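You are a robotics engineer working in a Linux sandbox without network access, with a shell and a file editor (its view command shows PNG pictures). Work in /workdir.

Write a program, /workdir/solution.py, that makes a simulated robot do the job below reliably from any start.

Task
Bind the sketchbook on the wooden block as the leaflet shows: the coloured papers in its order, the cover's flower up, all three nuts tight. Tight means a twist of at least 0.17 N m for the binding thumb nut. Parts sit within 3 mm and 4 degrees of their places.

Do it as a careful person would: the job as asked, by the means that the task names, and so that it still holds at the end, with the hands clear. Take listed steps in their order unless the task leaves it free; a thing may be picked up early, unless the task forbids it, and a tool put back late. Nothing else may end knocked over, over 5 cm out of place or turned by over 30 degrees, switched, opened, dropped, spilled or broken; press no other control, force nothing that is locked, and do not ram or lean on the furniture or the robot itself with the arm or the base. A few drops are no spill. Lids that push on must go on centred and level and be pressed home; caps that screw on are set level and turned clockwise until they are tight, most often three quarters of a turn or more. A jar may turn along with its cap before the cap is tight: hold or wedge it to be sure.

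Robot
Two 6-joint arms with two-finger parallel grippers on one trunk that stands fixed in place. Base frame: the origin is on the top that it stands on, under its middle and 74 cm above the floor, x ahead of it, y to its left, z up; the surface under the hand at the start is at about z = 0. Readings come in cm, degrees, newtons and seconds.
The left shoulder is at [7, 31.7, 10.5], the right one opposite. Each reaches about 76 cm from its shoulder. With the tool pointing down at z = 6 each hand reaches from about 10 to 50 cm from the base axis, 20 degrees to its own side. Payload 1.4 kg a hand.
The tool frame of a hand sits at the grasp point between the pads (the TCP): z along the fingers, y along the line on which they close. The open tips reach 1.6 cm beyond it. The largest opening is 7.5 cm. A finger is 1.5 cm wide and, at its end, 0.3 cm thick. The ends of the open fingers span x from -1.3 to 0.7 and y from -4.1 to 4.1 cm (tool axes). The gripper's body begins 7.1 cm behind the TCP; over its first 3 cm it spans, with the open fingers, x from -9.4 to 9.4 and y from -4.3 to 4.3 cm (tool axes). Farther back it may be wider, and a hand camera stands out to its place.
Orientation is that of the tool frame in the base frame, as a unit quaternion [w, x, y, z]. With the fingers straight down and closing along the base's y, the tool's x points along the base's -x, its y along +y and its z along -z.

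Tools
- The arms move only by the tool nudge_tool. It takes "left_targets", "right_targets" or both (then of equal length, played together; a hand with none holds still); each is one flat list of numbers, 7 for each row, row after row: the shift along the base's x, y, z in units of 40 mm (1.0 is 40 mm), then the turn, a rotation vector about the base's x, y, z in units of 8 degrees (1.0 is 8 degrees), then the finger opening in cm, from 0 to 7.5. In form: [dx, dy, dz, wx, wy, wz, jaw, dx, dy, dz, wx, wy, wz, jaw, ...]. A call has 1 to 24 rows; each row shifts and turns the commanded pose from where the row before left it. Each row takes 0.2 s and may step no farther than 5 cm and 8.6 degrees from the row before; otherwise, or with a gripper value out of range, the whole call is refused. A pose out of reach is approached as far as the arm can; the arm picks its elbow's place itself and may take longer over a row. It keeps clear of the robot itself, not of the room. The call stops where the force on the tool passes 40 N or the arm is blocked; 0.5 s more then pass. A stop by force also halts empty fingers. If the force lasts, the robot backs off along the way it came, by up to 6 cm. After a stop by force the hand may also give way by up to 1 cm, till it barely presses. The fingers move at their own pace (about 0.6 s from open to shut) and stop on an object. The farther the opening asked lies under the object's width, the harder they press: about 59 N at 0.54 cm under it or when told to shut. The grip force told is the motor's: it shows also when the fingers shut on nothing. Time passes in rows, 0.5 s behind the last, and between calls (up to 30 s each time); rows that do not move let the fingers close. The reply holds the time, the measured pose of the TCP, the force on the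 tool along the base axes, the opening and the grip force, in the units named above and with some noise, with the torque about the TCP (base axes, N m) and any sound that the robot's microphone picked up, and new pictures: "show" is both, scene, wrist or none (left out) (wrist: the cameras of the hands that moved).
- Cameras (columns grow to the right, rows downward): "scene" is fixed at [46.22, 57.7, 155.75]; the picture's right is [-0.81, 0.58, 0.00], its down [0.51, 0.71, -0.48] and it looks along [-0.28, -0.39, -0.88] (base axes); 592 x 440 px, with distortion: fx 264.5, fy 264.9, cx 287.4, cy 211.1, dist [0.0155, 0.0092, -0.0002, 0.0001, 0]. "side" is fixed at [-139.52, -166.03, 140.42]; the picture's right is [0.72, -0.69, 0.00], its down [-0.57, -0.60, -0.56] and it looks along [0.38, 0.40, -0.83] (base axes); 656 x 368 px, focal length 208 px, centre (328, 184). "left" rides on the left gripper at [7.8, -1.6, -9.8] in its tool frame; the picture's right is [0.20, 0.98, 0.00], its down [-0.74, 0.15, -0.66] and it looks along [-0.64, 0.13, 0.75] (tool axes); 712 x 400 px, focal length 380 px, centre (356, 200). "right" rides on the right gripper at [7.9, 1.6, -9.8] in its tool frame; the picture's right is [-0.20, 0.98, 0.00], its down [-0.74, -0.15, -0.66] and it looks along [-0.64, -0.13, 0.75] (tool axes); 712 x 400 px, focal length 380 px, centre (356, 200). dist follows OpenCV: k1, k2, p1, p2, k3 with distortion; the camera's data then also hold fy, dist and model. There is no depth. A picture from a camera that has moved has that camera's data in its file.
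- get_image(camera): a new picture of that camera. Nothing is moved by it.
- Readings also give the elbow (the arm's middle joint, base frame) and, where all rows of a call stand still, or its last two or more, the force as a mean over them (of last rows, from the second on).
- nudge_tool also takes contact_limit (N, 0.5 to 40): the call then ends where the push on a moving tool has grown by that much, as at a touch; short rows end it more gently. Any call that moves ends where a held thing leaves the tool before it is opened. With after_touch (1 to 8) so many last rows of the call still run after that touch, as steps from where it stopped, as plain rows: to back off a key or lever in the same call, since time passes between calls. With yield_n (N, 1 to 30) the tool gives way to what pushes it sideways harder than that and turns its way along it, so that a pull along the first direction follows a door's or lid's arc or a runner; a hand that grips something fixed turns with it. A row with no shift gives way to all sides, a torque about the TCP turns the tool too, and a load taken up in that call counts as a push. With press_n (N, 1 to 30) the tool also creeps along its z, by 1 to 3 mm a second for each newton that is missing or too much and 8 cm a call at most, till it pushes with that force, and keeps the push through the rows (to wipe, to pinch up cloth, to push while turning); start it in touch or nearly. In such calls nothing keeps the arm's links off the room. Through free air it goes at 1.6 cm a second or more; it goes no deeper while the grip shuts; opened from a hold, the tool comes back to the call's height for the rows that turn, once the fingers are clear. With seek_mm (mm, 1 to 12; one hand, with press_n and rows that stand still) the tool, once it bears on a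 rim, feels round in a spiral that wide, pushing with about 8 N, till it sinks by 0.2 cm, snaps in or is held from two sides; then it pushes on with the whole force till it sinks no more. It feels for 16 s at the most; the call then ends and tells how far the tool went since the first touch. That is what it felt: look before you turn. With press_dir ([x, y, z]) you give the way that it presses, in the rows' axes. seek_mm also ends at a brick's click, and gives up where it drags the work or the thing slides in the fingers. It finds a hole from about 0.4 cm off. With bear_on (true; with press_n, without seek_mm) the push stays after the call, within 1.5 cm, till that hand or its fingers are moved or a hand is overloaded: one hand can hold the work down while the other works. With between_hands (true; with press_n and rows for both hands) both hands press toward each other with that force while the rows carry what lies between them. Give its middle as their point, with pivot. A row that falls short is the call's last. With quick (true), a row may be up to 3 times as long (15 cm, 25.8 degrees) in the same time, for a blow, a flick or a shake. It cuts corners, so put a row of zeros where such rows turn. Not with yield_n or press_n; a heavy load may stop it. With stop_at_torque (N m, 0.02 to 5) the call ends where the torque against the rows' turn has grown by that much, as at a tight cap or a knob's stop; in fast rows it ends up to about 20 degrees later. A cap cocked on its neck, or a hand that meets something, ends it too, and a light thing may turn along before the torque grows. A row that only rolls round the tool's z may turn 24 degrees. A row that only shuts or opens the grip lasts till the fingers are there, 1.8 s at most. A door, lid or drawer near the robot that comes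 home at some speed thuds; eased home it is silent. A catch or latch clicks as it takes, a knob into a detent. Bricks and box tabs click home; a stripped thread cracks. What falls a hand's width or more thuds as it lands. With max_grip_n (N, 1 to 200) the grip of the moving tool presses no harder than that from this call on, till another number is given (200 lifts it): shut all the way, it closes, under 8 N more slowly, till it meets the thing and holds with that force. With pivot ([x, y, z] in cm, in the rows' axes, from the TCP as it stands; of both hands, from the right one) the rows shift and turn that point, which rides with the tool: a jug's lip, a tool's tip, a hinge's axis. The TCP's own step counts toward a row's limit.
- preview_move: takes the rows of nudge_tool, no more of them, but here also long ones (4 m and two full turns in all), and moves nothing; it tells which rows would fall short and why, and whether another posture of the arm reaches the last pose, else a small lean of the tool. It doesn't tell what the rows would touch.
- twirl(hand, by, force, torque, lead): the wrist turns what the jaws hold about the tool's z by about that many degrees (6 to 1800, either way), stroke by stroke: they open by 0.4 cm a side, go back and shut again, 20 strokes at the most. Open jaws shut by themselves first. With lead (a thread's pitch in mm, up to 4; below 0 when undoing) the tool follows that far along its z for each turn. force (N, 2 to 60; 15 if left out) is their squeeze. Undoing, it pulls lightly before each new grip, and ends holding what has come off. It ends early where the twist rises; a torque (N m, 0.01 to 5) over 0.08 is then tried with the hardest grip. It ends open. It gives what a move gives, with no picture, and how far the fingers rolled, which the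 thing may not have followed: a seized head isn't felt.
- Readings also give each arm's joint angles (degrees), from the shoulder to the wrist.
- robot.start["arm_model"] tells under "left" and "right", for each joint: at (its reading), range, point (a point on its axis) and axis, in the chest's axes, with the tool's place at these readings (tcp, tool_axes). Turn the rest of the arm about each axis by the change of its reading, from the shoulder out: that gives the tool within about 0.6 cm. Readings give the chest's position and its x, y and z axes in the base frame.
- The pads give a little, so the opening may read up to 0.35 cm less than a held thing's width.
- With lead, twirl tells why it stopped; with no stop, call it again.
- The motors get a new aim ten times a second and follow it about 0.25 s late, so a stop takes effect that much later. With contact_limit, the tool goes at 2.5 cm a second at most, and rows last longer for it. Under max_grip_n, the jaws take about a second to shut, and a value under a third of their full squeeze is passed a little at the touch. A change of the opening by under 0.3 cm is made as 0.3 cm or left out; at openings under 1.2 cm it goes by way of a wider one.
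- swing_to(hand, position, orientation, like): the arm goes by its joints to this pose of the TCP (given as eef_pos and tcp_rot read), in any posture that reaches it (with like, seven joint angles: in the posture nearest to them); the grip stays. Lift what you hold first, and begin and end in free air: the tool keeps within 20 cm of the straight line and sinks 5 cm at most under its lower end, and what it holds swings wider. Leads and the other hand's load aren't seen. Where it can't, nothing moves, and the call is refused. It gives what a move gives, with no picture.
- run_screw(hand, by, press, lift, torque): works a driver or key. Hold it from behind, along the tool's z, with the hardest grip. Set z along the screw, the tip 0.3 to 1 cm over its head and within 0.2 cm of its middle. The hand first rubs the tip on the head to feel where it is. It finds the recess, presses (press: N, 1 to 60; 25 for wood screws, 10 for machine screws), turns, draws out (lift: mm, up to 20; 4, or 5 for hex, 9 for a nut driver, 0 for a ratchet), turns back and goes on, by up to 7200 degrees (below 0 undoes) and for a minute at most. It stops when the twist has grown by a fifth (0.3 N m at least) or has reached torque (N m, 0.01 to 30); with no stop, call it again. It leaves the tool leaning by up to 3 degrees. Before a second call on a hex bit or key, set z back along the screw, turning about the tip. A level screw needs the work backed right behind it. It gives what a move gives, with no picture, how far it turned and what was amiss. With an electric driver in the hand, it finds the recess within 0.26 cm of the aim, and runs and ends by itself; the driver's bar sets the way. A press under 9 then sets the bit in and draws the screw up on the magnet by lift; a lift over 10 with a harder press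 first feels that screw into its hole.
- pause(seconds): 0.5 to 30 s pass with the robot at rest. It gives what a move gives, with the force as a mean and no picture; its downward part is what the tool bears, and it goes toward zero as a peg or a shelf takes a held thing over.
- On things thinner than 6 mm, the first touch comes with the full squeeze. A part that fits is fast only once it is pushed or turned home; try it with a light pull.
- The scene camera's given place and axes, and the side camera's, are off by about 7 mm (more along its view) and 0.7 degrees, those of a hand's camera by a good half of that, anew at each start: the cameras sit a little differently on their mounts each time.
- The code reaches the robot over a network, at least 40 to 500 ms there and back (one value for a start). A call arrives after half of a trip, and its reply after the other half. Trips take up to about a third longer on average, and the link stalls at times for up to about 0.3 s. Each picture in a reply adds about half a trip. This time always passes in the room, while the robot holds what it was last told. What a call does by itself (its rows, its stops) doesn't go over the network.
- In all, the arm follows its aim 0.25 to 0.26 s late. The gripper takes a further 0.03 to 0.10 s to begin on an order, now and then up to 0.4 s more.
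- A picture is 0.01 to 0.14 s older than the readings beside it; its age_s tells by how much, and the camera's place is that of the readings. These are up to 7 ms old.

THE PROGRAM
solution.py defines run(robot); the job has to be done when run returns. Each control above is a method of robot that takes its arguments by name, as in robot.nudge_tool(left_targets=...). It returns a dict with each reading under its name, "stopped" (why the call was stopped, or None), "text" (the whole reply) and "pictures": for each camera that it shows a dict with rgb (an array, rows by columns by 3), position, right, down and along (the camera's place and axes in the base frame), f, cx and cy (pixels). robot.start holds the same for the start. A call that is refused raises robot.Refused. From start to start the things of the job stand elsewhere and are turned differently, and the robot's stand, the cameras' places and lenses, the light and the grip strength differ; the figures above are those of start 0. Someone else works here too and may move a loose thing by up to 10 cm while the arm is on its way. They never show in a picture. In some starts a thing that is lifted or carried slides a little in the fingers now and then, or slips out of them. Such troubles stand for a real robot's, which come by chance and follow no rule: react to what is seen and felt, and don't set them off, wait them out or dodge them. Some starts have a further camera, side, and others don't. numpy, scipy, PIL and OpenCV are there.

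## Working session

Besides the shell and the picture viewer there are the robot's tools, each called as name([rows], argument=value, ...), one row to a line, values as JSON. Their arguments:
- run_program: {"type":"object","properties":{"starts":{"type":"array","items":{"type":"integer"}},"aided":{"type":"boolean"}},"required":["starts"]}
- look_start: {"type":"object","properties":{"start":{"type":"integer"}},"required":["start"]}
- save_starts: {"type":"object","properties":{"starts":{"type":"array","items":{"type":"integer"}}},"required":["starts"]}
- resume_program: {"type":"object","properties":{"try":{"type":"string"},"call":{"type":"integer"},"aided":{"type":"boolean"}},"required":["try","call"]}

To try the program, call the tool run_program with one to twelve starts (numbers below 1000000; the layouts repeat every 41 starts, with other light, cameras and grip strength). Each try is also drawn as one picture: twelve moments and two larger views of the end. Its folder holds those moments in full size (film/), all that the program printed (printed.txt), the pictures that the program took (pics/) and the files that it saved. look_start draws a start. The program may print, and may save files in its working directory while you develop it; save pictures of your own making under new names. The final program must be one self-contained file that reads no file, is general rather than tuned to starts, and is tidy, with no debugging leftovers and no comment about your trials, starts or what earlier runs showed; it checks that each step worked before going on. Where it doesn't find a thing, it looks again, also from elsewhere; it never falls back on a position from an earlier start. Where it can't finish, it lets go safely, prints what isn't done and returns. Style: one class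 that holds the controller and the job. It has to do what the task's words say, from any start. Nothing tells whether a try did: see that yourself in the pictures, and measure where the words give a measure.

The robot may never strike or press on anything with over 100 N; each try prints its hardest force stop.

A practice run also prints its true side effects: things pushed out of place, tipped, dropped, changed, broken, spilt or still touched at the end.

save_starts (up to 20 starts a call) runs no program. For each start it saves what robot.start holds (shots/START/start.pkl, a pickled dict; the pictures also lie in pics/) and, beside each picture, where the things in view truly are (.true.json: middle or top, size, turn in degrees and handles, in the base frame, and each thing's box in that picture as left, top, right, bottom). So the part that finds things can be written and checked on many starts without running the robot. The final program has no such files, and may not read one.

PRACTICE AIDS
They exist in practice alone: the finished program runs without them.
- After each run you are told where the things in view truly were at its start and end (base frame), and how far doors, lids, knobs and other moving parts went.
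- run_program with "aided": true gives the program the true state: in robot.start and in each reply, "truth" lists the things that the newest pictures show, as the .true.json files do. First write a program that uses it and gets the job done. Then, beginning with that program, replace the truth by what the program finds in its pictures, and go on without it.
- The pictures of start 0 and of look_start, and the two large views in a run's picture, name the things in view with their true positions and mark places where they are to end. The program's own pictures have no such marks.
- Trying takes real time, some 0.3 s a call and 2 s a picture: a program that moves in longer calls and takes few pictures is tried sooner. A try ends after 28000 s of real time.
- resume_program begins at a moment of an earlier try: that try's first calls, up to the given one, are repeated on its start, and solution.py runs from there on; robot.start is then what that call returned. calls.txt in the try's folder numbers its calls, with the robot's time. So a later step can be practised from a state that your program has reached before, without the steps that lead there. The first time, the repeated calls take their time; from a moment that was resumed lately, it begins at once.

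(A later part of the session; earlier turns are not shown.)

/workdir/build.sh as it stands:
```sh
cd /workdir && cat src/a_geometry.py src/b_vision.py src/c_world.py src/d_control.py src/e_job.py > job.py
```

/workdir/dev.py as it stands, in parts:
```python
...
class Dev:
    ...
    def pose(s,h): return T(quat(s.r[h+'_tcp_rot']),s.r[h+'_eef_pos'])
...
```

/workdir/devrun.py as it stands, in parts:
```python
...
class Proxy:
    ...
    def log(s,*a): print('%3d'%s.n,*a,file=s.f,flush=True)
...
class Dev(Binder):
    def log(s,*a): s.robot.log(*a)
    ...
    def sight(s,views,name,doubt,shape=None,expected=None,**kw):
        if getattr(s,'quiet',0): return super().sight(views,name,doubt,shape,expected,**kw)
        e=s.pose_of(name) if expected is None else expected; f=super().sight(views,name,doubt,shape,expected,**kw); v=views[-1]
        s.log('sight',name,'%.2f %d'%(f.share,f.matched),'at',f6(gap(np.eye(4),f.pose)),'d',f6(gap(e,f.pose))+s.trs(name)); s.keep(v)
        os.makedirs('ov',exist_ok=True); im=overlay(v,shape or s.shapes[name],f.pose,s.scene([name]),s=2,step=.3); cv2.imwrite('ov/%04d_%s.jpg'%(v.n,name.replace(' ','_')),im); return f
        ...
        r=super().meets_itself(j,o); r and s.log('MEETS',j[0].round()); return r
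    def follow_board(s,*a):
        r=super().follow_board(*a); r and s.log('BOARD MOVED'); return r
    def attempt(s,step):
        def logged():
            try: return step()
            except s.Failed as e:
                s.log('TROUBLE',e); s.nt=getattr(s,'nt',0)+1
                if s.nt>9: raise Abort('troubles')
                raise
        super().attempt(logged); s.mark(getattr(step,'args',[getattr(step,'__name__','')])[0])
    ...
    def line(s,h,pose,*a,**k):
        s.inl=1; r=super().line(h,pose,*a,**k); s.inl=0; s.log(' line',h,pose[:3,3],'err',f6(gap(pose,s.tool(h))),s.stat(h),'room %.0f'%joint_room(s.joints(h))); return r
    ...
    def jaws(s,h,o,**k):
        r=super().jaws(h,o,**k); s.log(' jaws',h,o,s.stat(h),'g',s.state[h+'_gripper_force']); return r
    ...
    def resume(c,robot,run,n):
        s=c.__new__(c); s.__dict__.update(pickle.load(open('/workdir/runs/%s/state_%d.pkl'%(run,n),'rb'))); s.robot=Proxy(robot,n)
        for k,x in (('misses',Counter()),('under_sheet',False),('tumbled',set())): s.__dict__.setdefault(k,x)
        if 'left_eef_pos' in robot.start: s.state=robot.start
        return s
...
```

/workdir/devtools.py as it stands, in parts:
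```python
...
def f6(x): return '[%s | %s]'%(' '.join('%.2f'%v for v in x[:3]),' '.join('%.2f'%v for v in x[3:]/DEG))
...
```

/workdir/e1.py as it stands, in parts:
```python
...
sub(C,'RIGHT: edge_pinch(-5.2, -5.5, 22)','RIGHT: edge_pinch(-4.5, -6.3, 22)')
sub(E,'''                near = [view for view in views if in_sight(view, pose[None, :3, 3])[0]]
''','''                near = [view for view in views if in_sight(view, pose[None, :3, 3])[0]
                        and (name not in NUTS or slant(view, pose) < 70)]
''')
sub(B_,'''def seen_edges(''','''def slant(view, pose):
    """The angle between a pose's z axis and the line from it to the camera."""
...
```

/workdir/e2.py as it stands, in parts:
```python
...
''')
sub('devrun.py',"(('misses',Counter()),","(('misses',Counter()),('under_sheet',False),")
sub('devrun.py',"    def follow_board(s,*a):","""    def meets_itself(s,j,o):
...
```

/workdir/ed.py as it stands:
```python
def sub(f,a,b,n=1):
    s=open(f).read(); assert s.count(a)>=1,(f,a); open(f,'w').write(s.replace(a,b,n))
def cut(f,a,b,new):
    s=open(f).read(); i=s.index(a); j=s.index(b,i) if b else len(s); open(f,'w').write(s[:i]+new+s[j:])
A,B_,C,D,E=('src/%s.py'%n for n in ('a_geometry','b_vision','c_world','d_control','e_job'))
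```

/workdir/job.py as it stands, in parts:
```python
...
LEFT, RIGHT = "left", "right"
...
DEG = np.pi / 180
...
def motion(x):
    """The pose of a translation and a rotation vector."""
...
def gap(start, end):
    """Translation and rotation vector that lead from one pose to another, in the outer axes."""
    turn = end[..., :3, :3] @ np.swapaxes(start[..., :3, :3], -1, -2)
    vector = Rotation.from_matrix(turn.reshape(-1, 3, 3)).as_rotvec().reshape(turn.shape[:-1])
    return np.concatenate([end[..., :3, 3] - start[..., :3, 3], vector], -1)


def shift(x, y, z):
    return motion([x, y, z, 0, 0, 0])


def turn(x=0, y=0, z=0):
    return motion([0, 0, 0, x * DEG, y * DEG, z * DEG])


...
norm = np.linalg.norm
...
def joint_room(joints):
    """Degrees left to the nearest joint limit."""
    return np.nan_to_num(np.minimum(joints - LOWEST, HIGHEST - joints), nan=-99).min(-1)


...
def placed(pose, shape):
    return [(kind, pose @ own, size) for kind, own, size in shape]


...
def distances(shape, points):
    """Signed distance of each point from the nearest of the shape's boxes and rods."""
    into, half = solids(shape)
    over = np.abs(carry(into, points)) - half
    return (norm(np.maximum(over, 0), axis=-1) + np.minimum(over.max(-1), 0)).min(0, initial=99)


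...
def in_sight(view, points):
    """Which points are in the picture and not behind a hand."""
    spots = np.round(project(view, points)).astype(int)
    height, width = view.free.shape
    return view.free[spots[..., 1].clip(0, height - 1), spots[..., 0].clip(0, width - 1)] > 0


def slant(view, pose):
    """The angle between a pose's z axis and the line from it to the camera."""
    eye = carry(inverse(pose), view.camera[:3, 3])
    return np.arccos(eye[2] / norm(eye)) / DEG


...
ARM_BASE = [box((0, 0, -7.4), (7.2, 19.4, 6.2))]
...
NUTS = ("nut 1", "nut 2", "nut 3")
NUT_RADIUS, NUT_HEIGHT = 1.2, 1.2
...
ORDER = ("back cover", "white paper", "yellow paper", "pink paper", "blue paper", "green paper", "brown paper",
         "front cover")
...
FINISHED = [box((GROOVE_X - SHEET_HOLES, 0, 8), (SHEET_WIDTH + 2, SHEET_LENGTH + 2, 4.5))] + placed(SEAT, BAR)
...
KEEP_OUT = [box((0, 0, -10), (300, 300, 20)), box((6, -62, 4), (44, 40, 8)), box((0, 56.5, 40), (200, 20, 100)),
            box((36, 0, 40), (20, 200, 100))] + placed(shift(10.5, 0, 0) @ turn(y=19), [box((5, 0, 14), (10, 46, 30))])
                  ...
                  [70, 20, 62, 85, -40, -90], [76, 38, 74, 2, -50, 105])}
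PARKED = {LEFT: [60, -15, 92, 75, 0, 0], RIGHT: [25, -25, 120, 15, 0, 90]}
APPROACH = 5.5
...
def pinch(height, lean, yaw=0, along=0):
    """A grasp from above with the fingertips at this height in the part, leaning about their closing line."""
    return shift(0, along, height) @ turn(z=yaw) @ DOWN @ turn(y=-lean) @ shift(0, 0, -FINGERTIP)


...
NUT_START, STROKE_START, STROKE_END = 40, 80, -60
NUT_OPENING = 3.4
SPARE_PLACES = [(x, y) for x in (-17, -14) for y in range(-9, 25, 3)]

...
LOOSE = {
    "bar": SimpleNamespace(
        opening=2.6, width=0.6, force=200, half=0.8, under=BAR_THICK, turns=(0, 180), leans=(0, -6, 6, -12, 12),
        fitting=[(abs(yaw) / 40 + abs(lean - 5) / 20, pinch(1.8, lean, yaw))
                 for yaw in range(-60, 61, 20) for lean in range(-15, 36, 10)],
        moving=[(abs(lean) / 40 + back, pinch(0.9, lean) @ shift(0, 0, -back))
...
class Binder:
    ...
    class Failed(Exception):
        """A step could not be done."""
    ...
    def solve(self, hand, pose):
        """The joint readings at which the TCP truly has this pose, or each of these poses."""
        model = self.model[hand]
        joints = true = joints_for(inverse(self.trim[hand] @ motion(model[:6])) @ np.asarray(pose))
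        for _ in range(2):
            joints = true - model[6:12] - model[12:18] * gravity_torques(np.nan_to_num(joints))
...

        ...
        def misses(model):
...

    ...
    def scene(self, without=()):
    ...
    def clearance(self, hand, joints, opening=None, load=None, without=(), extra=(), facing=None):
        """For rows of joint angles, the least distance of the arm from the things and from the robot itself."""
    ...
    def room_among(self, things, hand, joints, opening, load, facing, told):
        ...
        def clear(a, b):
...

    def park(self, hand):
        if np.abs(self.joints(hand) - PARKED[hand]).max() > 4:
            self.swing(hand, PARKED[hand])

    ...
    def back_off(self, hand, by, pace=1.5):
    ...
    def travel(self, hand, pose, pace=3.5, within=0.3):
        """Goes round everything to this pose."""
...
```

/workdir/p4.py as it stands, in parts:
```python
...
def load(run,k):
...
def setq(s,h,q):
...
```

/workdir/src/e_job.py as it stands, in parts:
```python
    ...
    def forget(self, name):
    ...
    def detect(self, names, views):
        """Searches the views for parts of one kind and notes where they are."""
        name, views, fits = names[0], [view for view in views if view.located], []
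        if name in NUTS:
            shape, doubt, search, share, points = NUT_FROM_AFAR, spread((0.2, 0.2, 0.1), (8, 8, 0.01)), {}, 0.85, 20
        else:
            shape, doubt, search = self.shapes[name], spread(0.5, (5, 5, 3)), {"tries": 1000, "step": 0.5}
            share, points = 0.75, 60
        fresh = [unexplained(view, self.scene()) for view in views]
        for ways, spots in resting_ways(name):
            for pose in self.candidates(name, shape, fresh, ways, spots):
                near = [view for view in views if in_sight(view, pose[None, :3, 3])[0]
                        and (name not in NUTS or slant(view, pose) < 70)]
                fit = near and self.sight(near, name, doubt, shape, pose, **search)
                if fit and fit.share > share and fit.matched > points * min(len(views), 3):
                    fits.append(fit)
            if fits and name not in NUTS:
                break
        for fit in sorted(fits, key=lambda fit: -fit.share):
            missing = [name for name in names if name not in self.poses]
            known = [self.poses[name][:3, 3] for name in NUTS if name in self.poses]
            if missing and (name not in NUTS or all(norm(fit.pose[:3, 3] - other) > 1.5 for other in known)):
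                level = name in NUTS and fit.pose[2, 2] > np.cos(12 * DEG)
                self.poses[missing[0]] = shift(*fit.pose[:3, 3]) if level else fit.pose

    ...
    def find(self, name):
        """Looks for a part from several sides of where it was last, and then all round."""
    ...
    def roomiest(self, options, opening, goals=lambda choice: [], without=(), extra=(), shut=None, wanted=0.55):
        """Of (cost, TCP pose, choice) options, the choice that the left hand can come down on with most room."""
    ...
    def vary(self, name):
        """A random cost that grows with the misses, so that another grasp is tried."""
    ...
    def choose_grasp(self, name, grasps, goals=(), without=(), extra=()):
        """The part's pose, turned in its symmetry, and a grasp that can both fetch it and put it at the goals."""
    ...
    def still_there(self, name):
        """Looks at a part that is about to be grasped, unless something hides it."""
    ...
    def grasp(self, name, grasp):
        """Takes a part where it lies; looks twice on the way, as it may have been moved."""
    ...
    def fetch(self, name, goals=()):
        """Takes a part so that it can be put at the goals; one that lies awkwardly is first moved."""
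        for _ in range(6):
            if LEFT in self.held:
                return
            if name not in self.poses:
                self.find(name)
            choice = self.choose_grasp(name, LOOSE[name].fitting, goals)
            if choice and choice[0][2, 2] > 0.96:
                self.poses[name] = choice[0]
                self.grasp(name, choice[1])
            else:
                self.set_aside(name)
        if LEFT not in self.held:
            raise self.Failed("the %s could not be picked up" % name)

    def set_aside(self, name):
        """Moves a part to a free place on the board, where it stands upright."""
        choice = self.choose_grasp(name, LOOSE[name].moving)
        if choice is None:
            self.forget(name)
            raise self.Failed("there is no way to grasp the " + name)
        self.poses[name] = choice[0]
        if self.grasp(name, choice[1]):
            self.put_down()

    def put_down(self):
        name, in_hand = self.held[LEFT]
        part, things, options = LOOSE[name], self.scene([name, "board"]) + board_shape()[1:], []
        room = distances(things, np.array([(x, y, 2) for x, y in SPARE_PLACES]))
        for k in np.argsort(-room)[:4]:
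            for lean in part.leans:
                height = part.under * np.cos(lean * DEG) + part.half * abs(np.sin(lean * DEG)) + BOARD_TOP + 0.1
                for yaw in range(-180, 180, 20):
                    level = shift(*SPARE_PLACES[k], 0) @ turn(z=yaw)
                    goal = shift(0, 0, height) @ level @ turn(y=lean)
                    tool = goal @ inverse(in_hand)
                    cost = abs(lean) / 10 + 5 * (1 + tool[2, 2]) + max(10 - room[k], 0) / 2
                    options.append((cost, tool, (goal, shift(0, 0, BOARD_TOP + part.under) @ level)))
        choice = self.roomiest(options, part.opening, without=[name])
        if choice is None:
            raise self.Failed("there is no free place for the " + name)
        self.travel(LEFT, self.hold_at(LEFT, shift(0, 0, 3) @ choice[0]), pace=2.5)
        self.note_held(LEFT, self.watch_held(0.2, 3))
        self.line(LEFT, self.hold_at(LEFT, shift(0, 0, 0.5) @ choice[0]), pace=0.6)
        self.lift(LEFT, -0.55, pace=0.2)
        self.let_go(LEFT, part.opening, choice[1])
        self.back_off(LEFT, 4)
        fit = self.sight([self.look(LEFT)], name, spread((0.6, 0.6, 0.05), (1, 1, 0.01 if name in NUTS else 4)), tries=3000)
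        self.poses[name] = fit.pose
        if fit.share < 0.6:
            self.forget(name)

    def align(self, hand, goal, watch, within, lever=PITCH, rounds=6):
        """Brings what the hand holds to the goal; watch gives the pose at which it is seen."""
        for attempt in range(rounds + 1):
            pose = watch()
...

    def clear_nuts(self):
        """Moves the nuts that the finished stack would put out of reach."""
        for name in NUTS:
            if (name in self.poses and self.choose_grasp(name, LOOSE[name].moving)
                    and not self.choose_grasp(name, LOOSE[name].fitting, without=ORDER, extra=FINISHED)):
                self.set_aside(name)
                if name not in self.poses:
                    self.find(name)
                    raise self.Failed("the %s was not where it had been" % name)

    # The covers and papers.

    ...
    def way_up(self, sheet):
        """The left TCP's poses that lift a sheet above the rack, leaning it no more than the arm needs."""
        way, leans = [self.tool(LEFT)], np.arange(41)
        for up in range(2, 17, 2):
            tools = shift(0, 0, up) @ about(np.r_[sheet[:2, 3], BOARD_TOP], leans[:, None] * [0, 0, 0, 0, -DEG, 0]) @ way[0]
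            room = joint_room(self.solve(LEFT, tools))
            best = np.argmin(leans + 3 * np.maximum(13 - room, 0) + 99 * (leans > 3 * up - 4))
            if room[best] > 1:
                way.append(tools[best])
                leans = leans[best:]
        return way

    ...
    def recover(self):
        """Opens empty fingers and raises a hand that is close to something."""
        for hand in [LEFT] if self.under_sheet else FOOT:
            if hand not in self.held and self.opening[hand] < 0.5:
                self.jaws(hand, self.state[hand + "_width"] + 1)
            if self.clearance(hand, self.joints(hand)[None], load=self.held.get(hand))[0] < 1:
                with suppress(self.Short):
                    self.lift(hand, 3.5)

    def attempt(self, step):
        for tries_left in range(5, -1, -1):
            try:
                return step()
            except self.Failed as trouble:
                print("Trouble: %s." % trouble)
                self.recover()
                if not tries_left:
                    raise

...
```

```bash
cd /workdir; cat > e3.py <<'EOF'
from ed import *
sub(C,'RIGHT: [25, -25, 120, 15, 0, 90]}','RIGHT: [5, -25, 120, 15, 0, 90]}')
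sub(C,'NUT_OPENING = 3.4\n','NUT_OPENING, FORK_OPENING = 3.4, 0.7\n')
sub(E,'''                near = [view for view in views if in_sight(view, pose[None, :3, 3])[0]
                        and (name not in NUTS or slant(view, pose) < 70)]
                fit = near and self.sight(near, name, doubt, shape, pose, **search)
                if fit and fit.share > share and fit.matched > points * min(len(views), 3):
''','''                near = [view for view in views if in_sight(view, pose[None, :3, 3])[0]]
                fit = near and self.sight(near, name, doubt, shape, pose, **search)
                if (fit and fit.share > share and fit.matched > points * min(len(views), 3)
                        and (name not in NUTS or min(slant(view, fit.pose) for view in near) < 78)):
''')
sub(E,'''            else:
                self.set_aside(name)
        if LEFT not in self.held:''','''            elif not self.set_aside(name):
                self.forget(name)
                raise self.Failed("there is no way to grasp the " + name)
        if LEFT not in self.held:''')
cut(E,'    def set_aside(self, name):','    def put_down(self):','''    def set_aside(self, name):
        """Moves a part to a free place on the board, where it stands upright; tells whether there was a way to."""
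        choice = self.choose_grasp(name, LOOSE[name].moving)
        if choice is None:
            return name in NUTS and self.shove(name)
        self.poses[name] = choice[0]
        if self.grasp(name, choice[1]):
            self.put_down()
        return True

    def shove(self, name):
        """Pushes a nut that cannot be grasped to where there is more room; tells whether there was a way to."""
        place, options, foot = self.poses[name][:3, 3], [], motion(self.model[LEFT][:6])
        things = self.scene([name]) + placed(foot, ARM_BASE) + KEEP_OUT[1:]
        for yaw, far in product(range(0, 360, 15), (5, 9)):
            ways = np.linspace(0, far, 4)[:, None] * np.r_[-turn(z=yaw)[:3, 0], 0, 0, 0]
            path = place + ways[:, :3]
            free = distances(things, path + [0, 0, 0.9])
            if free.min() > min(free[0], NUT_RADIUS) - 0.1 and path[-1, 1] < 40:
                room = min(distances(things[1:], path[-1:] + [0, 0, 3])[0], norm(path[-1, :2] - foot[:2, 3]) - 9)
                for side, lean in product(range(-30, 31, 10), (0, 15)):
                    fork = turn(z=yaw) @ shift(2.3, 0, -0.2) @ turn(x=side) @ pinch(0, lean)
                    joints = self.solve(LEFT, motion(ways) @ shift(*place) @ fork)
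                    if joint_room(joints).min() > 5 and self.clearance(LEFT, joints, FORK_OPENING, None, [name]).min() > 0:
                        options.append((max(6 - room, 0) + abs(side) / 40 + self.vary(name), shift(*place) @ fork,
                                        (fork, motion(ways[-1]))))
        choice = options and self.roomiest(options, FORK_OPENING, without=[name])
        if not choice:
            return False
        fork, way = choice
        self.misses[name] += 1
        self.jaws(LEFT, FORK_OPENING)
        self.travel(LEFT, shift(*place) @ fork @ shift(0, 0, -APPROACH))
        if self.still_there(name):
            start = shift(*self.poses[name][:3, 3]) @ fork
            self.line(LEFT, start, pace=0.8, contact_limit=10)
            self.line(LEFT, way @ start, pace=0.5, corrections=0, contact_limit=10)
            self.back_off(LEFT, 4)
            self.poses[name] = way @ self.poses[name]
        self.forget(name)
        return True

''')
cut(E,'    def clear_nuts(self):','    # The covers and papers.','''    def clear_nuts(self):
        """Moves the nuts that the finished stack would put out of reach."""
        for name in NUTS * 3:
            if name in self.poses and not self.choose_grasp(name, LOOSE[name].fitting, without=ORDER, extra=FINISHED):
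                self.set_aside(name)
                if name not in self.poses:
                    self.find(name)

''')
sub(E,'''            room = joint_room(self.solve(LEFT, tools))
            best = np.argmin(leans + 3 * np.maximum(13 - room, 0) + 99 * (leans > 3 * up - 4))
            if room[best] > 1:
''','''            joints = self.solve(LEFT, tools)
            room = joint_room(joints)
            best = np.argmin(leans + 3 * np.maximum(13 - room, 0) + 99 * (leans > 3 * up - 4))
            if room[best] > 1 and self.room_among([], LEFT, joints[[best]], 0, None, self.joints(RIGHT), True) > 1:
''')
sub(D,'''    def park(self, hand):
        if np.abs(self.joints(hand) - PARKED[hand]).max() > 4:
''','''    def parked(self, hand):
        return np.abs(self.joints(hand) - PARKED[hand]).max() < 4

    def park(self, hand):
        if not self.parked(hand):
''')
sub(E,'''            if self.clearance(hand, self.joints(hand)[None], load=self.held.get(hand))[0] < 1:
''','''            if not self.parked(hand) and self.clearance(hand, self.joints(hand)[None], load=self.held.get(hand)) < 1:
''')
sub(E,'range(5, -1, -1)','range(7, -1, -1)')
sub('devrun.py',"    def follow_board(s,*a):","""    def shove(s,n):
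        t=time.process_time(); s.log('SHOVE',n); r=super().shove(n); s.log('SHOVED',r,'%.0fs'%(time.process_time()-t)); return r
    def follow_board(s,*a):""")
EOF
python3 e3.py && sh build.sh && cat > g4.py <<'EOF'
from p4 import *
s=load('028_start96',2); s.trim[LEFT]=np.eye(4); setq(s,RIGHT,PARKED[RIGHT]); s.meets_itself=lambda *a:False
class Stop(Exception): pass
def tr(h,p,*a,**k): print('travel',f6(gap(np.eye(4),p)),p[:3,2].round(2),p[:3,0].round(2),s.solve(h,p).round(),s.clearance(h,s.solve(h,p@shift(0,0,5.5))[None],.7,None,['nut 2'])); raise Stop
s.travel=tr; s.jaws=lambda *a:0
r=s.roomiest
def ro(o,*a,**k):
    print(len(o)); c=r(o,*a,**k); print('way',c and c[1][:3,3]); return c
for P in (motion(np.r_[-22.13,-4.32,0.79,np.array([-37.2,1.8,175.9])*DEG]),s.poses['nut 2'],shift(-23,-4,.6),shift(-5.8,0,1.5),shift(6,3,1.5),shift(-5.2,25.5,1.5),shift(-24,2,.6)):
    s.poses['nut 2']=P; t=time.time(); s.roomiest=r; print(P[:3,3],'grasp',s.choose_grasp('nut 2',LOOSE['nut'].moving) is not None); s.roomiest=ro; s.misses.clear()
    try: print(s.shove('nut 2'))
    except Stop: pass
    print('%.1fs'%(time.time()-t))
s.roomiest=r; s.misses.clear()
for y in (-13.3,-10,1,4.7): 
    s.poses['nut 2']=motion(np.r_[-22.13,y,0.79,np.array([-37.2,1.8,175.9])*DEG]); print(y,s.choose_grasp('nut 2',LOOSE['nut'].moving) is not None)
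EOF
python3 g4.py
```

```text
[-22.13  -4.32   0.79] grasp False
7
way [-0. -9. -0.]
travel [-18.58 -2.02 6.74 | 110.40 -110.40 -29.58] [-0.5   0.   -0.87] [-0. -1. -0.] [ 18.  -5. 130.  81.  11. -74.] [0.07]
11.1s
[-22.14  -4.57   0.87] grasp False
5
way [-0. -9. -0.]
travel [-18.59 -2.27 6.82 | 110.40 -110.40 -29.58] [-0.5   0.   -0.87] [-0. -1. -0.] [ 18.  -6. 130.  81.  11. -75.] [0.14]
8.4s
[-23.   -4.    0.6] grasp False
False
13.8s
[-5.8  0.   1.5] grasp True
12
way [-2.33 -8.69 -0.  ]
travel [-7.95 1.05 7.74 | -97.72 121.41 -9.31] [ 0.39  0.16 -0.91] [-0.16 -0.96 -0.24] [ 23. -32. 140.  43.   2. -55.] [0.08]
14.8s
[6.  3.  1.5] grasp False
False
14.7s
[-5.2 25.5  1.5] grasp False
False
13.1s
[-24.    2.    0.6] grasp True
False
14.9s
-13.3 True
-10 True
1 False
4.7 True
```

```bash
cd /workdir; cat > e4.py <<'EOF'
from ed import *
sub(E,"for side, lean in product(range(-30, 31, 10), (0, 15)):","for side, lean in product((0, -12, 12, -24, 24, -32, 32, -38, 38), (0, 15)):")
sub(E,"abs(side) / 40 + self.vary","abs(side) / 60 + self.vary")
sub(E,"if joint_room(joints).min() > 5 and","if joint_room(joints).min() > 3 and")
EOF
python3 e4.py && sh build.sh && python3 g4.py 2>&1 | head -14; cat > solution.py <<'EOF'
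import sys; sys.path.insert(0,'/workdir')
from devrun import *
def run(robot):
    s=Dev.resume(robot,'028_start96',69); s.state=robot.start
    try:
        s.attempt(s.clear_nuts); s.park(LEFT)
    except Exception: traceback.print_exc(limit=-3,file=sys.stdout)
EOF
grep -c . runs/028_start96/calls.txt; sed -n 66,76p runs/028_start96/calls.txt; grep -n MARK runs/028_start96/dev.log | head -4; grep -c preview runs/028_start96/calls.txt
```

```text
[-22.13  -4.32   0.79] grasp False
7
way [-0. -9. -0.]
travel [-18.37 -2.02 6.61 | 109.16 -109.16 -31.30] [-0.53  0.   -0.85] [-0. -1. -0.] [ 18.  -3. 129.  82.  11. -75.] [0.04]
12.1s
[-22.14  -4.57   0.87] grasp False
9
way [-0. -9. -0.]
travel [-18.38 -2.27 6.69 | 109.16 -109.16 -31.30] [-0.53  0.   -0.85] [-0. -1. -0.] [ 17.  -3. 129.  82.  11. -76.] [0.1]
9.8s
[-23.   -4.    0.6] grasp False
6
way [ 0.  9. -0.]
travel [-18.63 -6.30 5.99 | -105.38 -105.38 36.28] [-0.62  0.   -0.79] [ 0.  1. -0.] [-19.   3. 128.  82. -10.  75.] [0.08]
627
66 118.0 s nudge_tool
67 118.1 s get_image
68 119.7 s nudge_tool
69 120.9 s nudge_tool
70 121.0 s get_image
71 121.6 s preview_move
72 121.7 s preview_move
73 121.8 s preview_move
74 121.9 s preview_move
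75 122.0 s preview_move
76 122.2 s preview_move
29: 26 MARK survey_left t 55.2
42: 39 MARK survey_right t 87.3
81: 69 MARK seat_bar t 120.9
82: 69 MARK clear_nuts t 120.9
24
```

```bash
cd /workdir && cat solution.py && ls runs | tail -20 && wc -l job.py src/*.py
```

```text
import sys; sys.path.insert(0,'/workdir')
from devrun import *
def run(robot):
    s=Dev.resume(robot,'028_start96',69); s.state=robot.start
    try:
        s.attempt(s.clear_nuts); s.park(LEFT)
    except Exception: traceback.print_exc(limit=-3,file=sys.stdout)
025_start112
025_start113
025_start114
025_start115
025_start116
025_start117
026_start110
027_start110
028_start100
028_start102
028_start106
028_start107
028_start110
028_start111
028_start112
028_start115
028_start117
028_start122
028_start95
028_start96
  1910 job.py
   137 src/a_geometry.py
   309 src/b_vision.py
   270 src/c_world.py
   389 src/d_control.py
   805 src/e_job.py
  3820 total
```

resume_program(try="028_start96", call=69, aided=true)

```text
start 96: the program ran to its end; ended at 167 s after 39 calls; force stops 0; side effects: none; picture: runs/029_start96/film.png
truly, at the start (base frame, cm): post bar middle [18.6, 58.9, 3.5], turned -79.0 degrees; back cover middle [32.8, 8.5, 6.8], turned 90.0 degrees; white paper block middle [36.8, 59.5, 6.8], turned 90.0 degrees; yellow paper block middle [40.8, 8.5, 6.8], turned 90.0 degrees; pink paper block middle [40.8, 59.5, 6.8], turned 90.0 degrees; blue paper block middle [28.8, 8.5, 6.8], turned 90.0 degrees; green paper block middle [32.8, 59.5, 6.8], turned 90.0 degrees; brown paper block middle [36.8, 8.5, 6.8], turned 90.0 degrees; front cover middle [28.8, 59.5, 6.8], turned 90.0 degrees; spine strip middle [20.5, 7.0, 2.2], turned -90.0 degrees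; binding block middle [36.0, 34.0, 3.4], turned -90.0 degrees; yellow t-shirt middle [38.7, -21.0, 2.2], its own corners (two of the hem, then the upper outer ends) [[33.7, -23.3, 0.3], [39.1, -20.4, 0.2], [41.9, -27.2, 0.1], [34.3, -9.5, 0.1]], the middle of its top edge [43.2, -17.5, 0.2], 22% lying open; bookbinding board middle [30.0, 34.0, 2.0], turned -90.0 degrees; bookbinding leaflet middle [57.0, 34.0, 13.3], turned -90.0 degrees; pantograph kit board middle [37.0, 17.0, -29.4], turned -90.0 degrees
truly, at the end (base frame, cm): post bar middle [38.7, 34.0, 8.0], turned -90.0 degrees; back cover middle [32.8, 8.5, 6.8], turned 90.0 degrees; white paper block middle [36.8, 59.5, 6.8], turned 90.0 degrees; yellow paper block middle [40.8, 8.5, 6.8], turned 90.0 degrees; pink paper block middle [40.8, 59.5, 6.8], turned 90.0 degrees; blue paper block middle [28.8, 8.5, 6.8], turned 90.0 degrees; green paper block middle [32.8, 59.5, 6.8], turned 90.0 degrees; brown paper block middle [36.8, 8.5, 6.8], turned 90.0 degrees; front cover middle [28.8, 59.5, 6.8], turned 90.0 degrees; spine strip middle [20.5, 7.0, 2.2], turned -90.0 degrees; binding thumb nut middle [13.7, 21.3, 0.6], turned 66.0 degrees; yellow t-shirt middle [38.7, -21.0, 2.2], its own corners (two of the hem, then the upper outer ends) [[33.7, -23.3, 0.3], [39.1, -20.4, 0.2], [41.9, -27.2, 0.1], [34.3, -9.5, 0.1]], the middle of its top edge [43.2, -17.5, 0.2], 22% lying open; bookbinding board middle [30.0, 34.0, 2.0], turned -90.0 degrees; binding block middle [36.0, 34.0, 3.4], turned -90.0 degrees; bookbinding leaflet middle [57.0, 34.0, 13.3], turned -90.0 degrees
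```

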